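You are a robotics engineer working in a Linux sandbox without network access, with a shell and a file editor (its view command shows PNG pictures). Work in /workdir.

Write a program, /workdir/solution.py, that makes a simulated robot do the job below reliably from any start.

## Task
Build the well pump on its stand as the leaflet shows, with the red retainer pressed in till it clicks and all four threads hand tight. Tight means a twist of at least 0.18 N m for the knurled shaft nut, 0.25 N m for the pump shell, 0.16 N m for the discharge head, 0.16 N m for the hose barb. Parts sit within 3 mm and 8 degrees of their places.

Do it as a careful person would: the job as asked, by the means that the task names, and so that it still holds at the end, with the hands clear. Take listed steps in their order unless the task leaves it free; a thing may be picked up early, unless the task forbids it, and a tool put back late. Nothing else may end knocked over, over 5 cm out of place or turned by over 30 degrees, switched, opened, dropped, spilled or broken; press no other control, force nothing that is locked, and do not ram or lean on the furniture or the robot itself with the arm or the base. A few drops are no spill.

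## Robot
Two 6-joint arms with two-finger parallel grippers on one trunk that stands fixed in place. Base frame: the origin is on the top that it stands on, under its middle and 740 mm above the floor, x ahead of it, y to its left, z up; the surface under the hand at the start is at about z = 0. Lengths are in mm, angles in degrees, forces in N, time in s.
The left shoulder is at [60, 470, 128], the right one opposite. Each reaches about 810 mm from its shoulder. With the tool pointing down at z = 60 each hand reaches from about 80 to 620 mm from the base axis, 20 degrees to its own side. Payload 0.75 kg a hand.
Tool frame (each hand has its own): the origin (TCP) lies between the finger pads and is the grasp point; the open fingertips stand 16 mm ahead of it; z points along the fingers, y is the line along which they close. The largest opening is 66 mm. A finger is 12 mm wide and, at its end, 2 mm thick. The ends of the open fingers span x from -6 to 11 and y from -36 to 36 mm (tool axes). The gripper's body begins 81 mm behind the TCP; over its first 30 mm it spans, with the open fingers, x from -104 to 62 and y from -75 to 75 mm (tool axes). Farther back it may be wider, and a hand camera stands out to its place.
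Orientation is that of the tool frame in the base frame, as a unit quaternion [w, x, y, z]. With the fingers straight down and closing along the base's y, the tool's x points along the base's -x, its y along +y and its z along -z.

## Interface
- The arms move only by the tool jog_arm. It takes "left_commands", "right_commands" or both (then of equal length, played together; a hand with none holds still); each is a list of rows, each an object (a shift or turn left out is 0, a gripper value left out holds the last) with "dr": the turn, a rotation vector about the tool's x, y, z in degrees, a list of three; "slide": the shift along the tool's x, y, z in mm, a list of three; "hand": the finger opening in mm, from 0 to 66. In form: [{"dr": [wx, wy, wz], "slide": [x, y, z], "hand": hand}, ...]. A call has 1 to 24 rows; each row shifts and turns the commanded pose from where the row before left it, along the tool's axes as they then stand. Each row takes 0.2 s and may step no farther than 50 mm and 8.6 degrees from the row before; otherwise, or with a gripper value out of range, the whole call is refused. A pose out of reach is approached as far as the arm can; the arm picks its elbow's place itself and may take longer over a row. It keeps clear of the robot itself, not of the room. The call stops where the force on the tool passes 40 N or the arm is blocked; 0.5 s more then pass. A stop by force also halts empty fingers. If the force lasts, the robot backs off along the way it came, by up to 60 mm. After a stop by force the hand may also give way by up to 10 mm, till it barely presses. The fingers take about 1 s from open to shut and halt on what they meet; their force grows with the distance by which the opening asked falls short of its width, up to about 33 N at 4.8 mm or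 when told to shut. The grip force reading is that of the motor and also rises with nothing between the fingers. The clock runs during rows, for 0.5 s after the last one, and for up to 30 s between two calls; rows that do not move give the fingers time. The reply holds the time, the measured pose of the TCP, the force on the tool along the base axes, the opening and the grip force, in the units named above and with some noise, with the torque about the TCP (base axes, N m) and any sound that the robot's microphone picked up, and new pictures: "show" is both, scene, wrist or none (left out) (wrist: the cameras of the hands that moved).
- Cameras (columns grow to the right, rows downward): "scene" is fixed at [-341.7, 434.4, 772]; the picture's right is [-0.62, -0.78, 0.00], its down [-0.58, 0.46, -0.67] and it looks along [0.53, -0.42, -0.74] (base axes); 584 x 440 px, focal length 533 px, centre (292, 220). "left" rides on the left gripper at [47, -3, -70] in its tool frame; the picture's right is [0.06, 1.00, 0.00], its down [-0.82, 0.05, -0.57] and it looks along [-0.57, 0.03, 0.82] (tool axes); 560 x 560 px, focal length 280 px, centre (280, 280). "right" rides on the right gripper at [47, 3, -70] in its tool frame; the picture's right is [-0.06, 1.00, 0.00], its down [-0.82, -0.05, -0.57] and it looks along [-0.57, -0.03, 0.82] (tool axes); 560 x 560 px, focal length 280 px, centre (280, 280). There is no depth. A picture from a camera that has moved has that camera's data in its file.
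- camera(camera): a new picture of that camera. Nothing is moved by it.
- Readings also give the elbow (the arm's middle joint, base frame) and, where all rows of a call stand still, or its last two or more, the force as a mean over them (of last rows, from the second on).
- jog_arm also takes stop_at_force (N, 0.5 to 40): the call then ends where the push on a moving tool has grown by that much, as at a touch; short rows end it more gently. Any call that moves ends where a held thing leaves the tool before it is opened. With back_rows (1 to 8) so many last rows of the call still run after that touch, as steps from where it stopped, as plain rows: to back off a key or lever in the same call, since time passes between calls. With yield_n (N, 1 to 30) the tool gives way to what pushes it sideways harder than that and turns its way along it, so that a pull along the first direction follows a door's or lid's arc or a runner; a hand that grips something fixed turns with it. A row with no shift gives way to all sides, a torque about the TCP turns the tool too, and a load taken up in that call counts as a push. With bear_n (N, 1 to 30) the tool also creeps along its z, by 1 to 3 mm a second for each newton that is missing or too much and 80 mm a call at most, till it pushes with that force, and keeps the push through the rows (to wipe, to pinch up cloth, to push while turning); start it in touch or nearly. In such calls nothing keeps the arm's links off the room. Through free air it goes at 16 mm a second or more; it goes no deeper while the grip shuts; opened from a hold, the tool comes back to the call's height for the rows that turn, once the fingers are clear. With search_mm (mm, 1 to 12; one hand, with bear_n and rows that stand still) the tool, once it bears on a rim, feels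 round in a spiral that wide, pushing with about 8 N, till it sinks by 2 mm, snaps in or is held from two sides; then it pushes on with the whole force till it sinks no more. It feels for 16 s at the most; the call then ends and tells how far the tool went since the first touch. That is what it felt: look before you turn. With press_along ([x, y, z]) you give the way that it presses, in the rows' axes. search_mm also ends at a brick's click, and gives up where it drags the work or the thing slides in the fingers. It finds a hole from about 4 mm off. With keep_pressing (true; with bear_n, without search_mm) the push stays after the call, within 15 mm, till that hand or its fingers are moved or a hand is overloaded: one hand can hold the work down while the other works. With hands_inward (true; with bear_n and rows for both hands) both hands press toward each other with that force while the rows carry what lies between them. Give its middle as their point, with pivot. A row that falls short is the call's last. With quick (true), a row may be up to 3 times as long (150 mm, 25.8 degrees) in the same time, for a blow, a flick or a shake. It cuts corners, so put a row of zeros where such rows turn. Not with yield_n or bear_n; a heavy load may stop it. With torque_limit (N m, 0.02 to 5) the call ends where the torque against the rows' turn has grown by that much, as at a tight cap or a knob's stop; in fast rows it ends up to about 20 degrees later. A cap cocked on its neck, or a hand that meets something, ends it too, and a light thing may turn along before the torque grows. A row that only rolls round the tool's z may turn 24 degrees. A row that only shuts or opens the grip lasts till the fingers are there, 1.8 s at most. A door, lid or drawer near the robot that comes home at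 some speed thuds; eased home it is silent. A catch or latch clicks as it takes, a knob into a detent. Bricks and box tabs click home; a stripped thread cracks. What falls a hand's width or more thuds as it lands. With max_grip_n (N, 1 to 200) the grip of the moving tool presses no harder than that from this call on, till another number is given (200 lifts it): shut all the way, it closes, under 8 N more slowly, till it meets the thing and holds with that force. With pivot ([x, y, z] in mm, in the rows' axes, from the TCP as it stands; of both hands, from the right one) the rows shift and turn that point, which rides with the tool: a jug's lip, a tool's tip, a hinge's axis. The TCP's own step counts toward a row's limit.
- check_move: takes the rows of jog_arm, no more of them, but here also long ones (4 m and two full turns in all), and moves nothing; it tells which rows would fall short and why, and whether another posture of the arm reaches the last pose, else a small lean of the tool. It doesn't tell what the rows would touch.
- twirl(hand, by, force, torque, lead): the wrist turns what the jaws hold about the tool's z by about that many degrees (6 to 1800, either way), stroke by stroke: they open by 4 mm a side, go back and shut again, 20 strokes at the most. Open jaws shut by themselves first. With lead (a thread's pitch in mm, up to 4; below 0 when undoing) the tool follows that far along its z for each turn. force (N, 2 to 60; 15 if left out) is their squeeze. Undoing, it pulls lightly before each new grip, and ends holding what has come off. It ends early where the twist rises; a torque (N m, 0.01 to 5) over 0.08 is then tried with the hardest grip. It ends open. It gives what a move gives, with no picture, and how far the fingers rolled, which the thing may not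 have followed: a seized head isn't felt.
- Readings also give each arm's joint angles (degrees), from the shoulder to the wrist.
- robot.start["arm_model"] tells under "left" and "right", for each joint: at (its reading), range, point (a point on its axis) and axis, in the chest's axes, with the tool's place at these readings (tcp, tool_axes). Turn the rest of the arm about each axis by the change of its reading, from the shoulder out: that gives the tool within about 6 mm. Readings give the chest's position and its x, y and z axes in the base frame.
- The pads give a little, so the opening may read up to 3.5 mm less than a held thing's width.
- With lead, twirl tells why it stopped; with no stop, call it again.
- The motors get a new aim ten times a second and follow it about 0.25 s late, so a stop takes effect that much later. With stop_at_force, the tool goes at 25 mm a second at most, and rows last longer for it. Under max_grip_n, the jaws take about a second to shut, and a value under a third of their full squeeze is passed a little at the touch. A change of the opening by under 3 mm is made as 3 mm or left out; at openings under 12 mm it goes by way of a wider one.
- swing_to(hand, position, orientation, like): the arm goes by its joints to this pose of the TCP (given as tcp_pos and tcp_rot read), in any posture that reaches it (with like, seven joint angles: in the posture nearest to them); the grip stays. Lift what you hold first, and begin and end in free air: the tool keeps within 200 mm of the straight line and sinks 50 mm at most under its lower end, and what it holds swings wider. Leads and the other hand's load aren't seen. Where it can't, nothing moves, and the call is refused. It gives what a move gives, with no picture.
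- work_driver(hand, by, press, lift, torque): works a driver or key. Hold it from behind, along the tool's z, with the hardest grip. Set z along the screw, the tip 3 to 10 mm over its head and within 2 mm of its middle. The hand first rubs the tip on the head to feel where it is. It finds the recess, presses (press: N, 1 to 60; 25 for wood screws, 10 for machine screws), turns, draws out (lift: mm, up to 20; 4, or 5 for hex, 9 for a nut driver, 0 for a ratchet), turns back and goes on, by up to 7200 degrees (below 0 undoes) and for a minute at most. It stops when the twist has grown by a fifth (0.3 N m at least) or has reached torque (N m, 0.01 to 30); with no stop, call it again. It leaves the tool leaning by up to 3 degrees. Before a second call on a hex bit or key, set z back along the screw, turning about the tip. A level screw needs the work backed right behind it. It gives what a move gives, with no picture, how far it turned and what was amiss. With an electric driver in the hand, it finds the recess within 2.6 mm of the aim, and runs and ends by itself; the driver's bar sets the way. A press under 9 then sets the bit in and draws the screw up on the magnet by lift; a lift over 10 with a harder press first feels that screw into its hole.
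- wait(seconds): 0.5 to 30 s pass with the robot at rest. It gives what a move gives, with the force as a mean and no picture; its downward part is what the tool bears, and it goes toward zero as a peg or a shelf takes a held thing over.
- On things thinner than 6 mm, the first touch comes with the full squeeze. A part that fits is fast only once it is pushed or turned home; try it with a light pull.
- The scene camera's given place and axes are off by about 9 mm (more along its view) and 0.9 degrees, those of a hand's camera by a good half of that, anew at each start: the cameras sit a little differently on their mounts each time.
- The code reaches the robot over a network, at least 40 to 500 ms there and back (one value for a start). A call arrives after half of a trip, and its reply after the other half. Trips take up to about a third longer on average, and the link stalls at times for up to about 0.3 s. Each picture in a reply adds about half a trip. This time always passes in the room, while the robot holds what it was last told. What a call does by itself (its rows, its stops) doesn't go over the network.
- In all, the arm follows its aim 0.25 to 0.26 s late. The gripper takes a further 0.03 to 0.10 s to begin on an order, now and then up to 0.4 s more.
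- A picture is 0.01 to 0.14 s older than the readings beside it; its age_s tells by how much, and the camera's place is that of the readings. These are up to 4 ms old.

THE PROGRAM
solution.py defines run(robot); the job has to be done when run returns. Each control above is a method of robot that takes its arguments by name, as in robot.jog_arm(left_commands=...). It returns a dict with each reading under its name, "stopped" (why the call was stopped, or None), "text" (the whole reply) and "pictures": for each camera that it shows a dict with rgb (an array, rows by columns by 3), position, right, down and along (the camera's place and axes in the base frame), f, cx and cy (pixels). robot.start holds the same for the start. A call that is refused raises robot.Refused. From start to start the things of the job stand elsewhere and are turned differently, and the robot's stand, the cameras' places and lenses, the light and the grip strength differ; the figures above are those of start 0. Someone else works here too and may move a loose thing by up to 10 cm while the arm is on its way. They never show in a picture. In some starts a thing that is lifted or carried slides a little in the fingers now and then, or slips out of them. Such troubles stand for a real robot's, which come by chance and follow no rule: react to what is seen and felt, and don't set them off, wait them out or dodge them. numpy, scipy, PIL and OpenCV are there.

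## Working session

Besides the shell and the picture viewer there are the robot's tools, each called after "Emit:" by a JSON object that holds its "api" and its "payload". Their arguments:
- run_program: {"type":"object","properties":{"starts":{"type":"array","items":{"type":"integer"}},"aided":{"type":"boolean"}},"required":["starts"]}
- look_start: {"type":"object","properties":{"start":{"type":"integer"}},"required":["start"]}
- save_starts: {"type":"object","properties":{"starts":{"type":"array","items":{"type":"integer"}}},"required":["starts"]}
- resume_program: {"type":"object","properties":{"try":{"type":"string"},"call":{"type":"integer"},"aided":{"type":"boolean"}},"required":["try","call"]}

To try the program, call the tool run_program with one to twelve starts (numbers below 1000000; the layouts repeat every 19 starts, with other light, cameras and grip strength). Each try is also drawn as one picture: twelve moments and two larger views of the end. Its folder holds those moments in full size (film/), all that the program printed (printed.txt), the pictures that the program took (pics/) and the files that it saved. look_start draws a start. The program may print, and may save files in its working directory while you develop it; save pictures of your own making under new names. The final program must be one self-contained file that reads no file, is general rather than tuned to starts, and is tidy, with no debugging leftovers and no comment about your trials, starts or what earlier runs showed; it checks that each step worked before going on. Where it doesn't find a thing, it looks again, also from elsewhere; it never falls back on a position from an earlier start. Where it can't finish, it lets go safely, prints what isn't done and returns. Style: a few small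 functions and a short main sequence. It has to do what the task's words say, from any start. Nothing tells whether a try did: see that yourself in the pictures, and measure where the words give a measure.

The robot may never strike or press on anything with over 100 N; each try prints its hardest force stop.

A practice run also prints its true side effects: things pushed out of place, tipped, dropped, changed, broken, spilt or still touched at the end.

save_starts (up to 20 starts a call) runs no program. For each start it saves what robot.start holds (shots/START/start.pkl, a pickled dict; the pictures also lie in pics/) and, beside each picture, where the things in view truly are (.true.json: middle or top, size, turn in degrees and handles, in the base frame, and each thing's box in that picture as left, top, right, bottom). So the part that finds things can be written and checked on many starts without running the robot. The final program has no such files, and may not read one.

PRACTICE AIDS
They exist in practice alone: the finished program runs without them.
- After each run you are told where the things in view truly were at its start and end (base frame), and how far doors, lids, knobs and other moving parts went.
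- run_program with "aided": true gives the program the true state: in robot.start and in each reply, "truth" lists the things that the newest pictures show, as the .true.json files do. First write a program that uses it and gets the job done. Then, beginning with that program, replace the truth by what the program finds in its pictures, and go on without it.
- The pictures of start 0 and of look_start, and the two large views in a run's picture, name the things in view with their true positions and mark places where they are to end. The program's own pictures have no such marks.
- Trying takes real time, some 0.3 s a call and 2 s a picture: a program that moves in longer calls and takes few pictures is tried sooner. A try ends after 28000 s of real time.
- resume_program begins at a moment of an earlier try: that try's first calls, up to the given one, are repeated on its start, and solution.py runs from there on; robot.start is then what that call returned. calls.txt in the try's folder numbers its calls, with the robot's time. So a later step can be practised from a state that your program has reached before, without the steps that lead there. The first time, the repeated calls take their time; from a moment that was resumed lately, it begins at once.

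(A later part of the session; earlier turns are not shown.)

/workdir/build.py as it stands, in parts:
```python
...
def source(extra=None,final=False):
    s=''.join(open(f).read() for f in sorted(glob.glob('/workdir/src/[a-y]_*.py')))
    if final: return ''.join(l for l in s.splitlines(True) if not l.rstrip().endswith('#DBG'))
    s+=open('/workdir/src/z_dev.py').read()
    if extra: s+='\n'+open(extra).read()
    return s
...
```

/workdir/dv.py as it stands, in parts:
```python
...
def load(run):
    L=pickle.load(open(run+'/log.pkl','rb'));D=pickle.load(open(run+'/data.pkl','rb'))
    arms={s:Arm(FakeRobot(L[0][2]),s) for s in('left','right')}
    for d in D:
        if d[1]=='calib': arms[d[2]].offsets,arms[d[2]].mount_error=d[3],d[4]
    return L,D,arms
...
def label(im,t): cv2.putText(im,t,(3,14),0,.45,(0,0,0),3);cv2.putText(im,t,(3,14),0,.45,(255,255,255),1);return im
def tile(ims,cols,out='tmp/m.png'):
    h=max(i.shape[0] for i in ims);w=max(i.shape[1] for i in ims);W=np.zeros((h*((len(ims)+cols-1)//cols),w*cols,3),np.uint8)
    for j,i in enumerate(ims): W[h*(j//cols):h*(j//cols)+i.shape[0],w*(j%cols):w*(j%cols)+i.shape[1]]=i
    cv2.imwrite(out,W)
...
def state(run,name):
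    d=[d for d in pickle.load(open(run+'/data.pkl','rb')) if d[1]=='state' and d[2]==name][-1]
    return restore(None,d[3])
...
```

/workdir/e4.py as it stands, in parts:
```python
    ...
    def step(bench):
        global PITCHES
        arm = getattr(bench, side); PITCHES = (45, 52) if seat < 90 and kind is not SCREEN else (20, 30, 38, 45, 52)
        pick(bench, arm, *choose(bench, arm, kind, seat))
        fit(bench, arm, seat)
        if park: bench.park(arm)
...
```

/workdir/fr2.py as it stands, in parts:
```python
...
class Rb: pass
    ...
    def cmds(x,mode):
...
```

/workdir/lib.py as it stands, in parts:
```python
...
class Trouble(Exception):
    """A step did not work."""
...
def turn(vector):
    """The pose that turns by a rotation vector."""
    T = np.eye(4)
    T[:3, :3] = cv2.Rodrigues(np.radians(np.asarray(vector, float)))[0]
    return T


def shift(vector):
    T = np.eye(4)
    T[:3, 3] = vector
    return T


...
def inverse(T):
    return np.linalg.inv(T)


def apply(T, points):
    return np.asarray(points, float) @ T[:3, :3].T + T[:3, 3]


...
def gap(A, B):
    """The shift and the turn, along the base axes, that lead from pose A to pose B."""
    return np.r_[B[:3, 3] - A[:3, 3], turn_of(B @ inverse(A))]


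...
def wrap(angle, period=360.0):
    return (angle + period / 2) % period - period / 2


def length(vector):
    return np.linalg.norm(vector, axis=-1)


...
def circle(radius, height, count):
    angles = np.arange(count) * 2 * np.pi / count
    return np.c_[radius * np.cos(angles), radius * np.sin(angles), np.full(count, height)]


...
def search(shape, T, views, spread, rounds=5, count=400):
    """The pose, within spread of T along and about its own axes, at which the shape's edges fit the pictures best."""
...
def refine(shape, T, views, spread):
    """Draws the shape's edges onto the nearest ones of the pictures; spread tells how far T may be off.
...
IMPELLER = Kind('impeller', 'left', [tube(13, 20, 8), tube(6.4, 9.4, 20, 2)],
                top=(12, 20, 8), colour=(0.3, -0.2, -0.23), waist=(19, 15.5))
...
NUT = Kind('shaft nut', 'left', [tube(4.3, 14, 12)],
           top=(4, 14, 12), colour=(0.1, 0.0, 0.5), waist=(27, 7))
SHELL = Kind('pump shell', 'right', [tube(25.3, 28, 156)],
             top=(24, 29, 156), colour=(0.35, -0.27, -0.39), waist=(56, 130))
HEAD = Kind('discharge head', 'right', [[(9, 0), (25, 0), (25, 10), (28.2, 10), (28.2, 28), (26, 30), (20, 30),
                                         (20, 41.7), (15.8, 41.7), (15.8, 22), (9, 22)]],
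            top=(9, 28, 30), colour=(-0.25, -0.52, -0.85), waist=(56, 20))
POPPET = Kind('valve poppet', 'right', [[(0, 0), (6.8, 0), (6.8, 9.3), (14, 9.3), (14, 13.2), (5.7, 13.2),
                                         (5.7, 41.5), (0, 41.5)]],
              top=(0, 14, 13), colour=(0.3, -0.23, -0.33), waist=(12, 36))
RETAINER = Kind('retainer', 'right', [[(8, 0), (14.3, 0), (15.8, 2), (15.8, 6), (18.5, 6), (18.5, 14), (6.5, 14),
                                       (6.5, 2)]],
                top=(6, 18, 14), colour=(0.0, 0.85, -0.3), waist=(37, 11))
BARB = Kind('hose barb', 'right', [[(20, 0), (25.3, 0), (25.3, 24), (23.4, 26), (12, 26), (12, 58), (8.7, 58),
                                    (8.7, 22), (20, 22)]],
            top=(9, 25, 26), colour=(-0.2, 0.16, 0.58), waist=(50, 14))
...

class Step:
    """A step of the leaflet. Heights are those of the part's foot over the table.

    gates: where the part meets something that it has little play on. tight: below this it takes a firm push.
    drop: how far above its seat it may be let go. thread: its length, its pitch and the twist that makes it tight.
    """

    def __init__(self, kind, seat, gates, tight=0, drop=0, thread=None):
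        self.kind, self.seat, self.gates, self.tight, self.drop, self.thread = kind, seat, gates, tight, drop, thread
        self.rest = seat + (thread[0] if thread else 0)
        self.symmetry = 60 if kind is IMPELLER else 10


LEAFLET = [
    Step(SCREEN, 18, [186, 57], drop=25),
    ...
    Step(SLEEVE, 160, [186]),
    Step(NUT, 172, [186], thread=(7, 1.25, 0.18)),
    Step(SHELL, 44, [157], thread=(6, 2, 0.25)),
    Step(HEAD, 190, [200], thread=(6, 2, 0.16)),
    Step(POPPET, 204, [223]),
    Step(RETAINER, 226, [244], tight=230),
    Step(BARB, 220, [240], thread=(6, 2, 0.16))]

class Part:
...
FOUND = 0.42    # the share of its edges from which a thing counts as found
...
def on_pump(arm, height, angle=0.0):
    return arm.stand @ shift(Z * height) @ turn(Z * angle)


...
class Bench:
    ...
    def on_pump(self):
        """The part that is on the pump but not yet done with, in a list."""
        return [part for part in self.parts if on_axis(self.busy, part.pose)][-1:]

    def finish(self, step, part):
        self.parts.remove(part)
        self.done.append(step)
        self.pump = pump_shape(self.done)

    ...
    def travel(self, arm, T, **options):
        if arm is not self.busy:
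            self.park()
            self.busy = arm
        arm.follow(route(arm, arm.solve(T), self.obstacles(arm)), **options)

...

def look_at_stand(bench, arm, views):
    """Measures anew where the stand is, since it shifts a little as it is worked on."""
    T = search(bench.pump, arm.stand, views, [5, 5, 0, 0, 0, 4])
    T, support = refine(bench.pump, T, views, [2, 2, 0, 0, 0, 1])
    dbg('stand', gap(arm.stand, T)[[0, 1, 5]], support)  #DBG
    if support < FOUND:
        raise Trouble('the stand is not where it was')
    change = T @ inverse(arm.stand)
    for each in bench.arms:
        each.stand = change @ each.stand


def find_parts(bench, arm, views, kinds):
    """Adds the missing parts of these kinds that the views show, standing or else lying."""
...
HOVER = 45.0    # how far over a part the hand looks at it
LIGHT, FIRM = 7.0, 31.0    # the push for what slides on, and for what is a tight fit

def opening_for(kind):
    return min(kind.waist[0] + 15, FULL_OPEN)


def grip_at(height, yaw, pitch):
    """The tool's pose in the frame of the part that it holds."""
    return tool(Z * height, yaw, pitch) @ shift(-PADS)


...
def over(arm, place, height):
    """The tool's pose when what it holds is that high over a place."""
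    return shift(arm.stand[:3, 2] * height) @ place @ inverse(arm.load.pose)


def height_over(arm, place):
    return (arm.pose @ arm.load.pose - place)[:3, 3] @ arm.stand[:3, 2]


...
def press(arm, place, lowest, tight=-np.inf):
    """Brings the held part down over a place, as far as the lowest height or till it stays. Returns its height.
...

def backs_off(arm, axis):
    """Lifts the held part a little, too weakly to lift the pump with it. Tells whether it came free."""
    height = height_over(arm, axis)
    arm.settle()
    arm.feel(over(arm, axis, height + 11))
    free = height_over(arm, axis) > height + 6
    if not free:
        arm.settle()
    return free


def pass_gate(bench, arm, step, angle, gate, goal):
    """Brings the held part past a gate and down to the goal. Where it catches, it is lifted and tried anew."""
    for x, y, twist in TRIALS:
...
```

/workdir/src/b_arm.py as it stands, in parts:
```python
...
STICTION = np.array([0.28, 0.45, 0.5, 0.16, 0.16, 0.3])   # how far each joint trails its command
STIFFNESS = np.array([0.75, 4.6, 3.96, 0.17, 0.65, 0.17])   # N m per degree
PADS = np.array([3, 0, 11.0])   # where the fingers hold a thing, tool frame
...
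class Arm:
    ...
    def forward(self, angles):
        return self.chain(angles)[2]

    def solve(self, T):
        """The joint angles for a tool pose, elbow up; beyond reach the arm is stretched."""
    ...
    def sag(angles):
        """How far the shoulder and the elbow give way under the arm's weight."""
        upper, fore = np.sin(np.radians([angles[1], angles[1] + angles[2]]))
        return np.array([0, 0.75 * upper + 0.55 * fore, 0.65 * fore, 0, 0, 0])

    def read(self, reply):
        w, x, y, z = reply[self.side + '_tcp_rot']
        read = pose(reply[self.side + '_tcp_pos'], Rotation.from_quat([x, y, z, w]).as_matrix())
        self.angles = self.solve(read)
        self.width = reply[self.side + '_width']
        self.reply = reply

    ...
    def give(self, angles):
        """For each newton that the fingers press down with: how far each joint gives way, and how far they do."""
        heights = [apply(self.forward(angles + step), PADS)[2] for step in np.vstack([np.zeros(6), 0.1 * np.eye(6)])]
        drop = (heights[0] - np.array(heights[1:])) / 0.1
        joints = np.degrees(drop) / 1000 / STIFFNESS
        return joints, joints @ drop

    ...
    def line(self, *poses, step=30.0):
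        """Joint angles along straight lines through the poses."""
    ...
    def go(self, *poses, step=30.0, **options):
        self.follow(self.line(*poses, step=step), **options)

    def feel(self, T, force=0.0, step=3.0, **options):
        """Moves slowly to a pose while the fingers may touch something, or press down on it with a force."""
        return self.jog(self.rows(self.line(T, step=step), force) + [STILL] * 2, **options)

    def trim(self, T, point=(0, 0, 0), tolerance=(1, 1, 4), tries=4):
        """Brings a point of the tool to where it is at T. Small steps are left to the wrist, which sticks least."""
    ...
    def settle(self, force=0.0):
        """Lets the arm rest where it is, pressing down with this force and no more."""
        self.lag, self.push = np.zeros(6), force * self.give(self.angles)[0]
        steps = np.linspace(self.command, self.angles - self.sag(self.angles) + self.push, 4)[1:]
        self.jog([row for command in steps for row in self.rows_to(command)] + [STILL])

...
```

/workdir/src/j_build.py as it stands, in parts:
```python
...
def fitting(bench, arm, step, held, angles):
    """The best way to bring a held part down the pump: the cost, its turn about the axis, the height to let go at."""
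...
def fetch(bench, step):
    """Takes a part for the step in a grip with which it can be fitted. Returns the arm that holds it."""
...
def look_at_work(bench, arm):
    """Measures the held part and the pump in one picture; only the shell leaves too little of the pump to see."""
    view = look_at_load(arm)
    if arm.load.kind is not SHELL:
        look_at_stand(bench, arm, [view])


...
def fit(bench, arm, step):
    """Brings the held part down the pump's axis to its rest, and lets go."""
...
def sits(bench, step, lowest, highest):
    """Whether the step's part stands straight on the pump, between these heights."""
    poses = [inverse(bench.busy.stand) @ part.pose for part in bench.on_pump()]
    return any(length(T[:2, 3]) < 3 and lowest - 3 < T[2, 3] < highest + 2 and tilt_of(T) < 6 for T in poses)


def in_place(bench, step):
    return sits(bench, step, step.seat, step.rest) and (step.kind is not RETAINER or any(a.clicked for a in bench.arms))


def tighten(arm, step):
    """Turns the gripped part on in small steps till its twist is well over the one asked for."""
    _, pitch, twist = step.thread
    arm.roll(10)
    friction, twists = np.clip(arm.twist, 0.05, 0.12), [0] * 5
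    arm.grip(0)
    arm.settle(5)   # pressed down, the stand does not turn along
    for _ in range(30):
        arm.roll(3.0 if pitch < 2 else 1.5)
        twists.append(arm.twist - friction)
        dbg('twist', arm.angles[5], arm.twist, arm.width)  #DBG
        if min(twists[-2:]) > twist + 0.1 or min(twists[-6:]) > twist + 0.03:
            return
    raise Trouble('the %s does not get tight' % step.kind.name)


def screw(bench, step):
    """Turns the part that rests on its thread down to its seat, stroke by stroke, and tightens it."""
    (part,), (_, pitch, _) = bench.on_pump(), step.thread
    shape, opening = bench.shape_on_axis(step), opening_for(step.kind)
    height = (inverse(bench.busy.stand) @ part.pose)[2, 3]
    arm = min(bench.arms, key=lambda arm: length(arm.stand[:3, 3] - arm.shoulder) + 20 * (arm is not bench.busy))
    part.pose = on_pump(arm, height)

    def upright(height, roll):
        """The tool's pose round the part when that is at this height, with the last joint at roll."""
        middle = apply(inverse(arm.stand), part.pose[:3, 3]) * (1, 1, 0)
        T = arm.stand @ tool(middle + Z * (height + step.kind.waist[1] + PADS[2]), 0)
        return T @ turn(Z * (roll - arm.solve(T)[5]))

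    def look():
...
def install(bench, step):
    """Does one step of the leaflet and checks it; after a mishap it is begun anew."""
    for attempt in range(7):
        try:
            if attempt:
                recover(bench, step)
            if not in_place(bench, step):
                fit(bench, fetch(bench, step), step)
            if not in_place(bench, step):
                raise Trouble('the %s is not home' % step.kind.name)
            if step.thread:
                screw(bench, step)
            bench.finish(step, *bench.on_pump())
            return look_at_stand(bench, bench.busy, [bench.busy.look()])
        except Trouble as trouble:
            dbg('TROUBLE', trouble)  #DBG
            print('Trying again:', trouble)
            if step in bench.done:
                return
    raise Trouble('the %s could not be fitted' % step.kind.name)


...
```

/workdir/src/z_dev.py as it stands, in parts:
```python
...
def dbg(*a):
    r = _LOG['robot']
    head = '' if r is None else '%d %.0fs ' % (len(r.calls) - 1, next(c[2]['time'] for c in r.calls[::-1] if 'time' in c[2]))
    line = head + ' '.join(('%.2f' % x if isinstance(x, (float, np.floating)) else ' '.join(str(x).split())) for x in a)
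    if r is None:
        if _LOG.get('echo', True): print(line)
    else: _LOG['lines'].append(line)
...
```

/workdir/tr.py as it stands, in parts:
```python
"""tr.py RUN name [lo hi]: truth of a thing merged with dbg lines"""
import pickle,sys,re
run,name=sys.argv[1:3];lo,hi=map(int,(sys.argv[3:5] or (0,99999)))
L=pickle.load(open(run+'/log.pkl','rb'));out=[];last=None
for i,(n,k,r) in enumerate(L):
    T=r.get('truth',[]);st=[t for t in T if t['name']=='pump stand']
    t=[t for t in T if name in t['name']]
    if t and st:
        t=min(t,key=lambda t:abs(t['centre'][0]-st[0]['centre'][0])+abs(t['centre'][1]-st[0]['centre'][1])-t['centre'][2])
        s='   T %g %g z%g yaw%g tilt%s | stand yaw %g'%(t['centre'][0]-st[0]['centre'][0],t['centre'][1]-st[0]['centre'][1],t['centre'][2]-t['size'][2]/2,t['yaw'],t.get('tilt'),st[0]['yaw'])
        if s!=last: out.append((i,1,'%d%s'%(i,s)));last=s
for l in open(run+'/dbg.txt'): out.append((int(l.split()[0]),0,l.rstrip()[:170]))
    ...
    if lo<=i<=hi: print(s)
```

```bash
cd /workdir && export OMP_NUM_THREADS=1
cat > ed.py <<'E'
def sub(p,a,b):
    p='/workdir/src/'+p+'.py';s=open(p).read();assert s.count(a)==1,(p,s.count(a),a);open(p,'w').write(s.replace(a,b))
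def func(p,name,new):
    import re
    p='/workdir/src/'+p+'.py';s=open(p).read()
    m=re.search(r'^( *)(def|class) %s\b'%name,s,re.M);ind=m.group(1)
    e=re.search(r'\n\n+(?=%s\S)|\n\n+(?=\S)|\n\Z'%ind,s[m.start():])
    end=m.start()+e.start()
    open(p,'w').write(s[:m.start()]+new.strip('\n')+s[end:])
E
python - <<'E'
from ed import *
func('e_parts','Step','''
class Step:
    """A step of the leaflet. Heights are those of the part's foot over the table.

    seat: where it ends. rest: where it is let go, if that is higher. drop: how much higher still it may be let go.
    gates: where it meets something that it has little play on. tight: below this it takes a firm push.
    thread: the pitch of its thread and the twist that makes it tight.
    """

    def __init__(self, kind, seat, gates, rest=None, drop=0, tight=0, thread=None):
        self.kind, self.seat, self.gates, self.drop, self.tight, self.thread = kind, seat, gates, drop, tight, thread
        self.rest = rest or seat
        self.symmetry = 60 if kind is IMPELLER else 10
''')
sub('e_parts','''    Step(NUT, 172, [186], thread=(7, 1.25, 0.18)),
    Step(SHELL, 44, [157], thread=(6, 2, 0.25)),
    Step(HEAD, 190, [200], thread=(6, 2, 0.16)),
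    Step(POPPET, 204, [223]),
    Step(RETAINER, 226, [244], tight=230),
    Step(BARB, 220, [240], thread=(6, 2, 0.16))]''','''    Step(NUT, 172, [186], rest=179, thread=(1.25, 0.18)),
    Step(SHELL, 44, [157], rest=50, thread=(2, 0.25)),
    Step(HEAD, 190, [200], rest=196, thread=(2, 0.16)),
    Step(POPPET, 204, [223]),
    Step(RETAINER, 226, [244], rest=228.5),
    Step(BARB, 220, [240], rest=226, thread=(2, 0.16))]''')
sub('e_parts','waist=(37, 11)','waist=(37, 12)')
sub('j_build','    _, pitch, twist = step.thread','    pitch, twist = step.thread')
sub('j_build','(part,), (_, pitch, _) = bench.on_pump(), step.thread','(part,), (pitch, _), arm = bench.on_pump(), step.thread, bench.nearer_arm()')
sub('j_build','''    arm = min(bench.arms, key=lambda arm: length(arm.stand[:3, 3] - arm.shoulder) + 20 * (arm is not bench.busy))
''','')
sub('h_bench','''    def finish(self''','''    def nearer_arm(self):
        """The arm that reaches the top of the pump more easily."""
        return min(self.arms, key=lambda arm: length(arm.stand[:3, 3] - arm.shoulder) + 20 * (arm is not self.busy))

    def finish(self''')
func('j_build','in_place','''
def click_in(bench, step):
    """Presses the retainer home with the fingertips, one on either side of the poppet's stem."""
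    if bench.busy.clicked:
        return
    arm, held = bench.nearer_arm(), inverse(grip_at(step.kind.shape.height + 4.5, 0, 0))
    axis = on_pump(arm, 0, fitting(bench, arm, step, held, range(0, 360, 10))[1])
    above = shift(15 * Z) @ axis @ shift(Z * step.rest) @ inverse(held)
    bench.travel(arm, above, hand=22)
    arm.trim(above, PADS, (1.5, 1.5, 5))
    arm.load = Part(step.kind, held)
    press(arm, axis, step.seat - 9, tight=step.rest + 3)
    arm.load = None
    arm.go(shift(20 * Z) @ above, step=10, hand=opening_for(step.kind), look=True)
    if not arm.clicked:
        raise Trouble('the retainer has not clicked')
''')
sub('j_build','''            if not in_place(bench, step):
                fit(bench, fetch(bench, step), step)
            if not in_place(bench, step):
                raise Trouble('the %s is not home' % step.kind.name)
''','''            if not sits(bench, step, step.seat, step.rest):
                fit(bench, fetch(bench, step), step)
            if not sits(bench, step, step.seat, step.rest):
                raise Trouble('the %s is not home' % step.kind.name)
            if step.kind is RETAINER:
                click_in(bench, step)
''')
func('h_bench','look_at_stand','''
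def look_at_stand(bench, arm, views):
    """Measures anew where the stand is, since it shifts a little as it is worked on."""
    close, wide = (refine(bench.pump, T, views, [2, 2, 0, 0, 0, 1])
                   for T in (arm.stand, search(bench.pump, arm.stand, views, [6, 6, 0, 0, 0, 8], count=800)))
    T, support = wide if wide[1] > close[1] + 0.02 else close
    dbg('stand', gap(arm.stand, T)[[0, 1, 5]], support)  #DBG
    if support < 0.8 * FOUND:
        raise Trouble('the stand is not where it was')
    change = T @ inverse(arm.stand)
    for each in bench.arms:
        each.stand = change @ each.stand
''')
E
sed -i "s/arm.go(shift(20 \* Z) @ above, step=10, hand=opening_for(step.kind), look=True)/arm.go(shift(20 * Z) @ above, step=10)\n    arm.grip(opening_for(step.kind))/" src/j_build.py; python build.py; grep -n "def click_in" -A 22 src/j_build.py | tail -12
```

```text
126-    arm.load = None
127-    arm.go(shift(20 * Z) @ above, step=10)
128-    arm.grip(opening_for(step.kind))
129-    if not arm.clicked:
130-        raise Trouble('the retainer has not clicked')
131-
132-
133-def tighten(arm, step):
134-    """Turns the gripped part on in small steps till its twist is well over the one asked for."""
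135-    pitch, twist = step.thread
136-    arm.roll(10)
137-    friction, twists = np.clip(arm.twist, 0.05, 0.12), [0] * 5
```

Emit:
{"api": "run_program", "payload": {"starts": [2,1], "aided": true}}

```text
start 2: the program ran to its end; ended at 717 s after 266 calls; force stops 6, the hardest at 46 N; side effects: none; picture: runs/035_start2/film.png
truly, at the start (base frame, mm): pump stand middle [186.0, -30.0, 93.0], turned -158.0 degrees; impeller middle [87.0, 317.0, 18.0], turned 131.0 degrees; diffuser middle [271.0, 321.0, 19.0], turned -152.0 degrees; impeller middle [96.0, 216.0, 18.0], turned -91.0 degrees; diffuser middle [246.0, 214.0, 19.0], turned -91.0 degrees; impeller middle [95.0, 134.0, 18.0], turned -91.0 degrees; diffuser middle [237.0, 110.0, 19.0], turned 146.0 degrees; impeller middle [22.0, 325.0, 18.0], turned -89.0 degrees; diffuser middle [163.0, 308.0, 19.0], turned -2.0 degrees; impeller middle [22.0, 216.0, 18.0], turned -91.0 degrees; diffuser middle [183.0, 236.0, 19.0], turned 178.0 degrees; inlet screen middle [-20.0, -186.0, 18.0], turned -105.0 degrees; bearing sleeve middle [148.0, 148.0, 14.0], turned 105.0 degrees; valve poppet middle [165.0, -190.0, 29.0], turned 139.0 degrees; knurled shaft nut middle [43.0, 126.0, 14.0], turned 37.0 degrees; pump shell middle [225.0, -270.0, 86.0], turned -90.0 degrees
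truly, at the end (base frame, mm): pump stand middle [183.0, -26.0, 93.0], turned -160.0 degrees; impeller middle [87.0, 317.0, 18.0], turned 131.0 degrees; diffuser middle [271.0, 321.0, 19.0], turned -152.0 degrees; impeller middle [96.0, 216.0, 18.0], turned -91.0 degrees; diffuser middle [246.0, 214.0, 19.0], turned -91.0 degrees; impeller middle [183.0, -26.0, 148.0], turned 140.0 degrees; diffuser middle [237.0, 110.0, 19.0], turned 146.0 degrees; impeller middle [22.0, 325.0, 18.0], turned -89.0 degrees; diffuser middle [163.0, 308.0, 19.0], turned -2.0 degrees; impeller middle [22.0, 216.0, 18.0], turned -91.0 degrees; diffuser middle [183.0, 236.0, 19.0], turned 178.0 degrees; inlet screen middle [182.0, -26.0, 31.0], turned -137.0 degrees; bearing sleeve middle [148.0, 148.0, 14.0], turned 105.0 degrees; valve poppet middle [165.0, -190.0, 29.0], turned 139.0 degrees; knurled shaft nut middle [43.0, 126.0, 14.0], turned 37.0 degrees; pump shell middle [225.0, -270.0, 86.0], turned -90.0 degrees
Trying again: the impeller is not where it was
Trying again: the impeller does not go on
Trying again: the impeller does not go on
Trying again: the impeller does not go on
Trying again: the impeller does not go on
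Trying again: the impeller does not go on
Trying again: the impeller does not go on
Stopped, as the impeller could not be fitted. Not done: impeller, diffuser, impeller, diffuser, impeller, diffuser, impeller, diffuser, impeller, diffuser, bearing sleeve, shaft nut, pump shell, discharge head, valve poppet, retainer, hose barb.

start 1: the program ran to its end; ended at 707 s after 269 calls; force stops 7, the hardest at 47 N; side effects: none; picture: runs/035_start1/film.png
truly, at the start (base frame, mm): pump stand middle [156.0, -13.0, 93.0], turned 154.0 degrees; impeller middle [111.0, 324.0, 18.0], turned 97.0 degrees; diffuser middle [238.0, 358.0, 16.0], turned 87.0 degrees; impeller middle [102.0, 207.0, 18.0], turned -50.0 degrees; diffuser middle [247.0, 215.0, 19.0], turned -90.0 degrees; impeller middle [97.0, 133.0, 18.0], turned -90.0 degrees; diffuser middle [247.0, 133.0, 19.0], turned -90.0 degrees; impeller middle [23.0, 297.0, 18.0], turned -90.0 degrees; diffuser middle [173.0, 297.0, 19.0], turned -90.0 degrees; impeller middle [23.0, 215.0, 18.0], turned -90.0 degrees; diffuser middle [173.0, 215.0, 19.0], turned -90.0 degrees; inlet screen middle [44.0, -171.0, 21.0], turned -92.0 degrees; bearing sleeve middle [141.0, 117.0, 14.0], turned 11.0 degrees; valve poppet middle [134.0, -173.0, 29.0], turned -92.0 degrees; knurled shaft nut middle [-2.0, 164.0, 14.0], turned -159.0 degrees; pump shell middle [199.0, -348.0, 28.0], turned 2.0 degrees
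truly, at the end (base frame, mm): pump stand middle [160.0, -7.0, 93.0], turned 158.0 degrees; impeller middle [111.0, 324.0, 18.0], turned 97.0 degrees; diffuser middle [238.0, 358.0, 16.0], turned 87.0 degrees; impeller middle [102.0, 207.0, 18.0], turned -50.0 degrees; diffuser middle [247.0, 215.0, 19.0], turned -90.0 degrees; impeller middle [160.0, -7.0, 150.0], turned -21.0 degrees; diffuser middle [247.0, 133.0, 19.0], turned -90.0 degrees; impeller middle [23.0, 297.0, 18.0], turned -90.0 degrees; diffuser middle [173.0, 297.0, 19.0], turned -90.0 degrees; impeller middle [23.0, 215.0, 18.0], turned -90.0 degrees; diffuser middle [173.0, 215.0, 19.0], turned -90.0 degrees; inlet screen middle [160.0, -8.0, 31.0], turned 59.0 degrees; bearing sleeve middle [141.0, 117.0, 14.0], turned 11.0 degrees; valve poppet middle [134.0, -173.0, 29.0], turned -92.0 degrees; knurled shaft nut middle [-2.0, 164.0, 14.0], turned -159.0 degrees; pump shell middle [199.0, -348.0, 28.0], turned 2.0 degrees
Trying again: the impeller does not go on
Trying again: the impeller does not go on
Trying again: the impeller does not go on
Trying again: the impeller does not go on
Trying again: the impeller does not go on
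Trying again: the impeller does not go on
Trying again: the impeller does not go on
Stopped, as the impeller could not be fitted. Not done: impeller, diffuser, impeller, diffuser, impeller, diffuser, impeller, diffuser, impeller, diffuser, bearing sleeve, shaft nut, pump shell, discharge head, valve poppet, retainer, hose barb.
```

```bash
cd /workdir && n=$(grep -m1 "= s0" runs/035_start1/dbg.txt | cut -d' ' -f1); python tr.py runs/035_start1 impeller $n 85 | grep -v -E "trim" | cut -c1-125; grep -E "press|CAUGHT|TROUB|CUT|released" runs/035_start2/dbg.txt | sed -n 18,42p | cut -c1-125
```

```text
22 72s fingers 0.70
22 72s calib left [ 0. 0.01 0.02 1.33 2.24 1.75 -1.65 1.1 -7.36 0.02 0.45 0.12] 1775 729 0.28
22 72s trunk [-4.74 1.03 0.94] 0.46
22 72s stand [156.68 -9.98 2.12] 64.83 0.54
22 72s found diffuser [232.34 360.6 5.61] 11.23 0.71
22 72s found diffuser [168.57 300.97 9.4 ] 0.00 0.67
22 72s found diffuser [169.92 219.1 9.23] 0.00 0.64
22 72s found diffuser [243.99 220.33 9.18] 0.00 0.60
22 72s found diffuser [245.37 138.35 9.51] 0.00 0.62
22 72s found impeller [ 95.38 136.07 10.97] 0.00 0.64
22 72s found impeller [ 99.17 209.88 10.85] 0.00 0.68
22 72s found impeller [106.18 326.53 10.77] 0.00 0.66
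22 72s found impeller [ 18.89 298.27 10.78] 0.00 0.70
22 72s found impeller [ 20.4 216.48 10.79] 0.00 0.66
22 72s found shaft nut [ -3.73 165.28 11.24] 0.00 0.73
22 72s found bearing sleeve [139.52 120.87 10.66] 0.00 0.79
22 72s ===== s0 inlet screen
22 72s fetch 20.62
22 72s pick right inlet screen [ 45.99 -170.84 8.6 ] 0.00 pitch 52.00
24 87s look inlet screen [-0.64 0.35 0. 0.6 -0.63 0. ] 0.49
25 89s look inlet screen [-0.73 -0.15 -0.59 -0.46 1.79 0.01] 0.49
26 92s gripped 53.80 [ 0.01 -0.41 1.26 -0.26 1.98 -0.38]
27 93s fitting 13.28 80 28 [ 57.11 44.47 81.13 56.19 75.23 -123.95]
29 103s load [-0.7 -1.31 -1.51 -0.02 2.21 0. ] 0.53 53.80
29 103s stand [-0.27 2.08 0.22] 0.56
29 103s fitting 7.63 80 18 [ 56.71 46.76 81.06 58.24 75.71 -126.63]
32 108s press [ -0.49 0.33 179.75] [ 0.07 -0.03 0.06] 0.08 [-0.42, 0.51, 0.55]
33 110s press [ -0.9 -0.03 172.19] [ 0.08 -0.15 -0.12] 0.45 [0.28, -0.23, 0.29]
34 112s press [ -0.95 0.41 162.91] [ 0.07 -0.22 0.12] 0.38 [0.16, 0.28, 0.42]
35 114s press [ -1.02 0.45 153.94] [ 0.04 -0.34 0.08] 0.38 [0.32, 0.1, 0.8]
36 116s press [ -0.93 -0.19 144.18] [ 0.09 -0.27 -0.09] 0.18 [0.08, 0.25, 0.52]
37 118s press [ -0.32 -0.17 135.54] [-0.07 0.13 0.16] 0.28 [-0.47, -0.38, 0.27]
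38 120s press [ -0.33 0.39 125.94] [-0.25 0.05 0.33] 0.12 [0.13, -0.57, 0.41]
39 122s press [ -0.02 -0.22 117.88] [-0.11 -0. 0.35] 0.38 [0.23, 0.0, 0.72]
40 124s press [ -0.06 -0.15 108.61] [-0.13 -0.02 0.32] 0.30 [0.03, -0.06, 0.22]
41 126s press [ 0.14 0.1 99.73] [-0.14 -0.04 0.3 ] 0.33 [0.52, 0.39, 0.57]
42 128s press [ 0.04 0.77 91.75] [ 0.01 -0.25 0.18] 0.63 [-0.11, 0.42, 0.61]
43 130s press [-0.04 1.34 81.97] [-0.03 -0.16 0.32] 0.40 [-0.12, 0.38, 0.65]
44 132s press [-0.29 1.26 72.2 ] [-0.01 -0.03 0.28] 0.17 [-0.47, -0.72, 0.2]
45 134s press [-0.5 -0.02 67.55] [ 0.05 -0.22 0.23] 0.34 [-0.03, 0.04, 0.53]
48 138s press [-0.32 0.22 53.35] [0.09 0. 0.45] 0.25 [-0.06, 0.17, 0.42]
49 140s press [-0.4 0.18 44.57] [ 0.03 -0. 0.33] 0.32 [-0.4, 0.17, 0.95]
50 142s press [-0.28 0.32 36.98] [-0.12 -0.09 0.11] 0.76 [-0.31, 0.85, 1.04]
51 144s press [-0.13 0.54 29.9 ] [-0.04 -0.44 0.42] 1.38 [-0.77, 0.59, 3.24]
52 146s press [ 0.01 1.37 19.58] [-0.23 -0.57 0.62] 0.95 [-1.2, 1.14, 2.23]
53 148s press [ 0.76 0.98 18.44] [0.11 0.02 0.49] 3.09 [-0.91, -3.13, 9.77]
54 150s press [ 0.77 0.97 18.45] [0.17 0.01 0.59] 5.23 [-1.07, -1.54, 16.08]
55 152s press [ 0.37 0.86 18.18] [ 0.23 -0.73 1.28] 7.27 [-2.97, -0.88, 19.82]
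58 157s released inlet screen [ 0.02 -1.99 0.13 -0.22 0.45 1.28] 0.56
58 157s stand [-0.5 -0.19 -0. ] 0.42
58 157s ===== s1 impeller
58 157s fetch 10.25
58 157s pick left impeller [ 95.36 136.01 10.97] 0.01 pitch 45.00
62 174s look impeller [-0.88 -0.39 -0.67 0.09 0.79 0.01] 0.58
63 176s look impeller [ 0.56 -0. 0.49 -0.03 -0.8 -0. ] 0.63
63 176s socket -0.61
64 178s gripped 17.50 [-0.53 0.44 0.47 -0.43 -1.31 0.69]
65 180s fitting 5.61 0 60 [-64.46 26.5 99.88 -63.68 39.62 97.5 ]
65   T -58 147 z52 yaw-90 tilt1 | stand yaw 154
66 185s load [ 0.21 -0.3 -0.32 -0.1 0.02 0.1 ] 0.76 17.50
66 185s stand [ 0.15 -2.35 -0.43] 0.69
66 185s fitting 5.63 0 60 [-64.45 27.1 98.96 -63.29 40.18 97.22]
66   T -2 2 z200 yaw-26 tilt1 | stand yaw 154
67   T 1 0 z189 yaw-27 tilt1 | stand yaw 154
68   T -1 0 z189 yaw-27 tilt1 | stand yaw 154
69 190s press [ -1.03 1.02 180.08] [-0.25 -0.05 -0.1 ] -0.13 [0.86, -0.82, 1.16]
69   T -2 0 z179 yaw-27 tilt1 | stand yaw 154
70 192s press [ -1.1 1.5 170.16] [-0.1 -0.1 -0.49] -0.31 [0.09, -0.79, 1.54]
70   T -2 -1 z170 yaw-27 tilt1 | stand yaw 154
71 193s press [ -0.55 1.62 165.55] [-0.14 -0.16 -0.31] -0.15 [0.02, -0.87, 1.38]
71   T -2 0 z165 yaw-27 tilt1 | stand yaw 154
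72   T -2 1 z161 yaw-27 tilt1 | stand yaw 154
73   T 0 0 z160 yaw-26 tilt1 | stand yaw 154
74 197s press [ 0.67 -0.09 153.1 ] [-0.29 0.34 0.15] 0.51 [-0.36, 1.03, 3.67]
74   T 0 0 z153 yaw-27 tilt1 | stand yaw 154
75 199s press [ 0.05 -0.53 151.86] [-0.7 0.1 0.2] 3.24 [0.65, 4.21, 9.16]
75   T 0 0 z151 yaw-27 tilt1 | stand yaw 154
76 201s press [ 0.21 -0.41 149.04] [-0.66 -1.41 -0.6 ] 5.43 [0.29, 1.8, 13.43]
76   T 0 0 z149 yaw-28 tilt2 | stand yaw 154
77 203s press [ 0.55 -0.43 147.09] [-0.65 -2.5 -1.49] 7.96 [-0.42, -0.87, 15.35]
77   T 0 0 z147 yaw-28 tilt2 | stand yaw 154
78 205s press [ 0.8 -0.6 146.49] [-0.58 -3.43 -1.72] 11.02 [-0.84, -2.4, 18.65]
78   T 0 0 z146 yaw-28 tilt3 | stand yaw 154
79 207s press [ 1.21 -0.61 146.06] [-0.29 -4.49 -1.93] 14.18 [-1.07, -6.66, 21.49]
79   T 0 0 z146 yaw-27 tilt3 | stand yaw 154
80 209s press [ 1.86 -0.83 145.6 ] [-0.1 -6.47 -3.08] 17.38 [-1.71, -12.1, 24.48]
80   T 0 0 z146 yaw-26 tilt4 | stand yaw 154
81 211s press [ 2.12 -1.39 145.2 ] [ 0.16 -7.82 -3.8 ] 20.66 [-1.56, -13.49, 28.27]
81   T 0 0 z145 yaw-26 tilt4 | stand yaw 154
82 213s press [ 2.92 -1.68 145.01] [ 0.4 -9.41 -4.87] 24.07 [-1.57, -15.23, 33.94]
82   T 0 0 z145 yaw-26 tilt5 | stand yaw 154
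83 214s CUT left ['stopped in row 2 (left hand): the force on the tool passed its limit at 47 N (the readings are from after 
83 214s press [ 2.99 -1.94 145.38] [ 0.52 -9.42 -4.6 ] 27.75 None
83 214s CAUGHT 145.38 60
85   T 0 1 z145 yaw-21 tilt3 | stand yaw 158
54 145s press [-0.22 -0.26 20.67] [ 0.43 0.16 -0. ] 1.86 [0.53, -3.95, 7.93]
55 147s press [-0.58 -0.29 19.39] [ 0.76 -0.45 0.94] 4.20 [-3.15, -8.86, 14.07]
56 149s press [-0.49 -0.13 19.27] [ 0.74 -0.55 0.93] 6.50 [-1.91, -1.69, 17.83]
57 151s press [-0.14 -0.18 19. ] [ 0.33 -1.43 1.02] 8.73 [-1.78, 1.7, 22.33]
60 156s released inlet screen [ 0.31 -1.86 1.36 -0.24 0.32 1. ] 0.61
63 171s TROUBLE the impeller is not where it was
85 247s press [ 1.05 1.86 181.57] [-0.24 -0.08 -0.24] 0.08 [0.38, -0.45, 1.44]
86 249s press [ 0.78 1.43 176.06] [-0.44 -0.23 -0.28] 1.19 [0.59, -0.4, 1.44]
87 251s press [ -1.19 1.53 164.36] [ 0.3 -0.78 -0.81] 0.32 [0.24, -0.43, 1.26]
91 257s press [ 0.39 1.13 154.54] [ 0.04 0.38 -0.12] 0.88 [0.43, 4.79, 6.88]
92 259s press [ 0.52 1.14 153.84] [-0.55 0.47 -0.03] 3.62 [-1.23, 6.34, 12.9]
93 261s press [ -0.04 0.49 148.55] [-0.21 -1.21 -0.68] 4.84 [-0.58, 0.77, 13.66]
94 263s press [ -0.14 0.67 146.73] [-0.27 -1.67 -0.48] 7.27 [-2.01, 1.1, 16.44]
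95 265s press [ -0.33 0.85 146.43] [-0.37 -2.73 -0.95] 10.26 [-2.68, 0.45, 18.06]
96 267s press [ -0.91 0.89 145.74] [ 0.08 -4.08 -1.81] 13.15 [-1.84, -5.95, 21.27]
97 269s press [ -1.14 0.97 145.22] [ 0.3 -5.42 -2.14] 16.16 [-2.62, -6.6, 27.08]
98 271s press [ -1.45 1.05 144.8 ] [ 0.45 -6.96 -2.99] 19.27 [-3.33, -10.52, 27.04]
99 273s press [ -1.77 1.28 144.51] [ 0.95 -8.53 -3.69] 22.50 [-2.81, -13.89, 31.46]
100 274s CUT left ['stopped in row 2 (left hand): the force on the tool passed its limit at 44 N (the readings are from after
100 274s press [ -1.5 1.24 144.58] [ 1.4 -9.38 -3.77] 25.93 None
100 274s CAUGHT 144.58 60
103 280s TROUBLE the impeller does not go on
109 290s released impeller [ 0.64 -4.2 -2.85 -4.52 0.16 -0.03] 0.51
124 345s press [ -0.85 -0.01 146.87] [-0.46 -0.29 -0.39] 3.41 [-3.45, 11.69, 7.4]
125 346s press [ -0.8 -0.08 146.45] [-0.87 0.5 0.09] 6.84 [-2.18, 6.45, 14.69]
```

```bash
cd /workdir && export OMP_NUM_THREADS=1 && grep -n "def push" -A 32 e4.py | head -60; cat > cmds.py <<'E'
from dv import *
def commands(L,arm,c0=None):
    """commanded and measured read-angles after each call"""
    arm.read(L[0][2]);C=arm.forward(arm.angles-arm.sag(arm.angles) if c0 is None else c0);out={}
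    for i,(n,k,r) in enumerate(L):
        if arm.side+'_tcp_pos' not in r: continue
        arm.read(r)
        if arm.side+'_commands' in k:
            for row in k[arm.side+'_commands']: C=C@shift(row.get('slide',[0,0,0]))@turn(row.get('dr',[0,0,0]))
            if r['stopped'] or 'out of reach' in r['text']: C=arm.forward(arm.angles)
        out[i]=(arm.solve(C),arm.angles.copy(),r)
    return out
def jac(arm,q,point):
    T=arm.forward(q);return np.array([np.r_[(apply(arm.forward(q+d*1e-3),point)-apply(T,point))/1000,np.radians(gap(T,arm.forward(q+d*1e-3))[3:])]/np.radians(1e-3) for d in np.eye(6)]).T
E
cat > t5.py <<'E'
from cmds import *
run='runs/035_start1';L=pickle.load(open(run+'/log.pkl','rb'));b=state(run,'s1');arm=b.arms[1]
O=commands(L,arm)
q0=O[73][1]
print(arm.give(q0))
for i in range(69,83):
    c,q,r=O[i];tau=(c-(q-arm.sag(q)))*STIFFNESS
    W=np.linalg.solve(jac(arm,q,PADS).T,tau)
    print(i,'dq',q-q0,'c-q',c-(q-arm.sag(q)),'W',W,r.get('left_mean force'),r['left_ft_torque'])
E
python t5.py
```

```text
(array([0.  , 0.1 , 0.1 , 0.65, 0.06, 0.  ]), np.float64(2.851265784511046))
69 dq [-0.02 -0.9  -2.65  1.87  2.83 -2.62] c-q [-0.33  0.21  0.34 -0.2   0.1   0.01] W [-1.53  2.14 -3.91 -0.86  0.09  0.3 ] [0.86, -0.82, 1.16] [0.02, 0.05, -0.02]
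70 dq [-0.03 -0.26 -1.6   1.    2.01 -0.87] c-q [ 0.23  0.05  0.53 -0.31 -0.25 -0.16] W [-3.3   7.41 -5.28 -1.91 -0.15  1.08] [0.09, -0.79, 1.54] [0.03, 0.0, 0.01]
71 dq [-0.05 -0.18 -0.78  0.51  1.22 -0.12] c-q [ 0.23  0.25  0.35 -0.36 -0.07 -0.04] W [-0.53  2.08 -4.35 -0.99  0.23  0.24] [0.02, -0.87, 1.38] [0.07, 0.01, 0.01]
72 dq [ 0.03  0.02 -0.14 -0.08  0.73  0.79] c-q [ 0.15  0.34  0.32 -0.33 -0.19 -0.08] W [-0.15  0.48 -4.69 -0.84  0.27  0.14] None [0.06, 0.02, -0.01]
73 dq [0. 0. 0. 0. 0. 0.] c-q [ 0.18  0.36  0.18  0.08  0.1  -0.35] W [ 1.29 -1.96 -2.86 -0.02  0.4  -0.3 ] None [-0.01, 0.0, -0.04]
74 dq [ 0.35  0.6   0.87 -1.54 -0.24  2.28] c-q [-0.23  0.53  0.14  0.25 -0.   -0.05] W [ 1.84 -5.04 -3.71  0.24  0.47 -0.57] [-0.36, 1.03, 3.67] [0.01, -0.05, 0.06]
75 dq [ 0.29  0.6   1.27 -2.06 -0.89  3.07] c-q [-0.7   1.08  0.65  0.21 -0.21  0.53] W [  0.52  -4.58 -11.34  -1.1    0.69  -0.33] [0.65, 4.21, 9.16] [0.02, 0.0, 0.06]
76 dq [-0.09  0.62  1.44 -1.12 -1.48  3.81] c-q [-0.32  1.43  0.88  1.05  0.34  0.02] W [  2.25  -5.59 -13.65  -0.84   1.15  -0.79] [0.29, 1.8, 13.43] [0.05, 0.07, -0.06]
77 dq [-0.26  0.72  1.43 -0.49 -1.59  4.65] c-q [ 0.4   1.74  1.4   1.34  0.2  -0.29] W [  1.52  -1.42 -19.39  -2.15   1.32  -0.3 ] [-0.42, -0.87, 15.35] [-0.06, 0.0, -0.01]
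78 dq [-0.53  0.59  1.49  0.34 -2.03  4.61] c-q [ 0.67  2.27  1.79  1.91  0.5  -0.43] W [  2.77  -2.35 -24.58  -2.51   1.81  -0.62] [-0.84, -2.4, 18.65] [-0.15, 0.07, -0.04]
79 dq [-0.91  0.43  1.44  1.64 -2.42  4.1 ] c-q [1.04 2.79 2.2  2.51 1.24 0.1 ] W [  4.76  -2.65 -29.56  -2.87   2.48  -1.28] [-1.07, -6.66, 21.49] [-0.24, 0.06, 0.13]
80 dq [-1.35  0.3   1.19  3.48 -2.6   4.35] c-q [1.48 3.27 2.79 2.66 1.48 0.61] W [  4.76   0.43 -36.62  -4.21   2.85  -1.24] [-1.71, -12.1, 24.48] [-0.2, 0.34, 0.11]
81 dq [-1.69  0.31  0.87  4.95 -2.69  4.24] c-q [1.81 3.62 3.47 3.2  1.61 0.82] W [  3.14   6.1  -43.47  -5.83   2.86  -0.75] [-1.56, -13.49, 28.27] [-0.24, 0.39, 0.2]
82 dq [-2.01  0.26  0.56  6.53 -2.59  4.45] c-q [2.13 4.04 4.13 3.69 1.57 0.7 ] W [  1.64  10.65 -50.77  -7.34   2.85  -0.23] [-1.57, -15.23, 33.94] [0.31, 0.53, -0.1]
```

```bash
cd /workdir && export OMP_NUM_THREADS=1 && cat > t5.py <<'E'
from cmds import *
D=[]
for run,name,k in (('runs/035_start1','s1',1),('runs/035_start2','s1',1),('runs/035_start1','s1',0),('runs/035_start2','s1',0)):
    L=pickle.load(open(run+'/log.pkl','rb'));b=state(run,name);arm=b.arms[k]
    O=commands(L,arm);d=[]
    for i,(c,q,r) in O.items():
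        F=r.get(arm.side+'_mean force')
        if F is None or r['stopped'] or arm.side+'_commands' not in L[i][1]: continue
        W=-np.r_[F,r[arm.side+'_ft_torque']];tau=jac(arm,q,np.zeros(3)).T@W
        d.append(np.r_[wrap(c-(q-arm.sag(q))),tau])
    d=np.array(d);D.append(d)
    print(run,k,len(d),[np.round(np.polyfit(d[:,6+j],d[:,j],1)**[-1,1],2).tolist() for j in range(6)],[round(np.corrcoef(d[:,j],d[:,6+j])[0,1],2) for j in range(6)])
im=np.full((600,1200,3),255,np.uint8)
for j in range(6):
    x0,y0=200+400*(j%3),150+300*(j//3);A=np.vstack(D);sx=180/abs(A[:,j]).max();sy=140/abs(A[:,6+j]).max()
    cv2.line(im,(x0-190,y0),(x0+190,y0),0);cv2.line(im,(x0,y0-140),(x0,y0+140),0);cv2.putText(im,'j%d max %.1fdeg %.1fNm'%(j,180/sx,140/sy),(x0-190,y0-130),0,.5,0)
    for d,col in zip(D,((255,0,0),(0,0,255),(0,160,0),(0,160,160))):
        for r in d: cv2.circle(im,(int(x0+r[j]*sx),int(y0-r[6+j]*sy)),2,col,-1)
cv2.imwrite('tmp/m.png',im)
E
python t5.py
```

```text
runs/035_start1 1 169 [[1.22, -0.03], [4.03, 0.62], [3.66, 0.26], [1.02, 0.13], [2.33, 0.23], [0.81, -0.2]] [np.float64(0.95), np.float64(0.95), np.float64(0.97), np.float64(0.95), np.float64(0.75), np.float64(0.31)]
runs/035_start2 1 163 [[1.13, -0.13], [3.96, 0.69], [3.55, 0.31], [1.3, 0.17], [2.46, 0.13], [0.49, -0.05]] [np.float64(0.92), np.float64(0.93), np.float64(0.96), np.float64(0.93), np.float64(0.72), np.float64(0.53)]
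runs/035_start1 0 38 [[1.32, 0.03], [6.46, 0.3], [2.48, 0.07], [1.09, 0.23], [2.16, 0.13], [0.33, 0.1]] [np.float64(0.62), np.float64(0.62), np.float64(0.77), np.float64(0.78), np.float64(0.78), np.float64(0.66)]
runs/035_start2 0 38 [[2.67, -0.01], [4.49, 0.18], [3.21, 0.01], [1.0, 0.34], [2.87, 0.05], [0.27, 0.02]] [np.float64(0.42), np.float64(0.78), np.float64(0.7), np.float64(0.9), np.float64(0.67), np.float64(0.59)]
```

View /workdir/tmp/m.png

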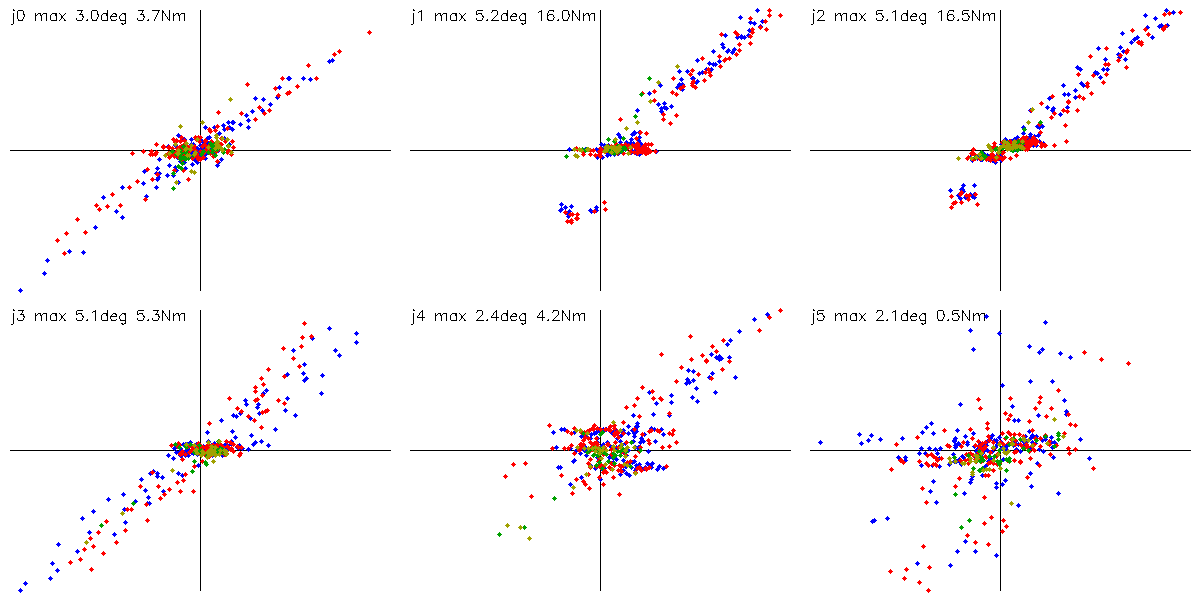

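```bash
cd /workdir && export OMP_NUM_THREADS=1 && cat >> t5.py <<'E'
A=np.vstack(D);A=A[A[:,7]>3]
for j in range(6):
    x,y=A[:,j],A[:,6+j];s=np.sign(y)
    k1=np.linalg.lstsq(np.c_[x,s],y,rcond=None)[0];k2=np.linalg.lstsq(np.c_[y,s],x,rcond=None)[0]
    print(j,k1,1/k2[0],k2[1],(x@y)/(x@x),(y@y)/(x@y))
E
python t5.py | tail -6; grep -n -i "stiff\|0\.17" jt*.py fr*.py | head
```

```text
0 [1.05 0.1 ] 1.1889468416950864 0.03460508145444937 1.1119280184057783 1.1617847151739307
1 [2.94 0.61] 3.3710009669221934 0.20895113268647175 3.11476890957319 3.162373919350732
2 [3.27 0.02] 3.477034052172218 0.1462494865816369 3.2726625494700907 3.322296274809422
3 [1.01 0.12] 1.3756863902112684 0.5126256001994194 1.0506024430940326 1.1243305532684331
4 [1.44 0.35] 1.8602827923316447 0.013967644799497081 1.690968034561105 1.8399431593217441
5 [0.11 0.18] 0.444299764616815 -0.28532775989712006 0.17459035537100007 0.7691233631878284
```

```bash
cd /workdir && export OMP_NUM_THREADS=1
python - <<'E'
from ed import *
sub('b_arm','[0.75, 4.6, 3.96, 0.17, 0.65, 0.17]','[1.15, 3.3, 3.4, 1.15, 1.75, 0.3]')
sub('i_hand','LIGHT, FIRM = 7.0, 31.0','LIGHT, FIRM = 7.0, 29.0')
func('j_build','backs_off','''
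def backs_off(arm, axis):
    """Lifts the held part a little, too weakly to lift the pump with it. Tells whether it came free."""
    arm.settle()
    for _ in range(2):
        height = height_over(arm, axis)
        arm.feel(over(arm, axis, height + 5.5))
        dbg('back', height_over(arm, axis) - height, arm.reply.get(arm.side + '_mean force'))  #DBG
        if height_over(arm, axis) < height + 2:
            arm.settle()
            return False
    return True
''')
E
python build.py -r runs/035_start1 s1 -l 5
```

```text
resume at call 58
```

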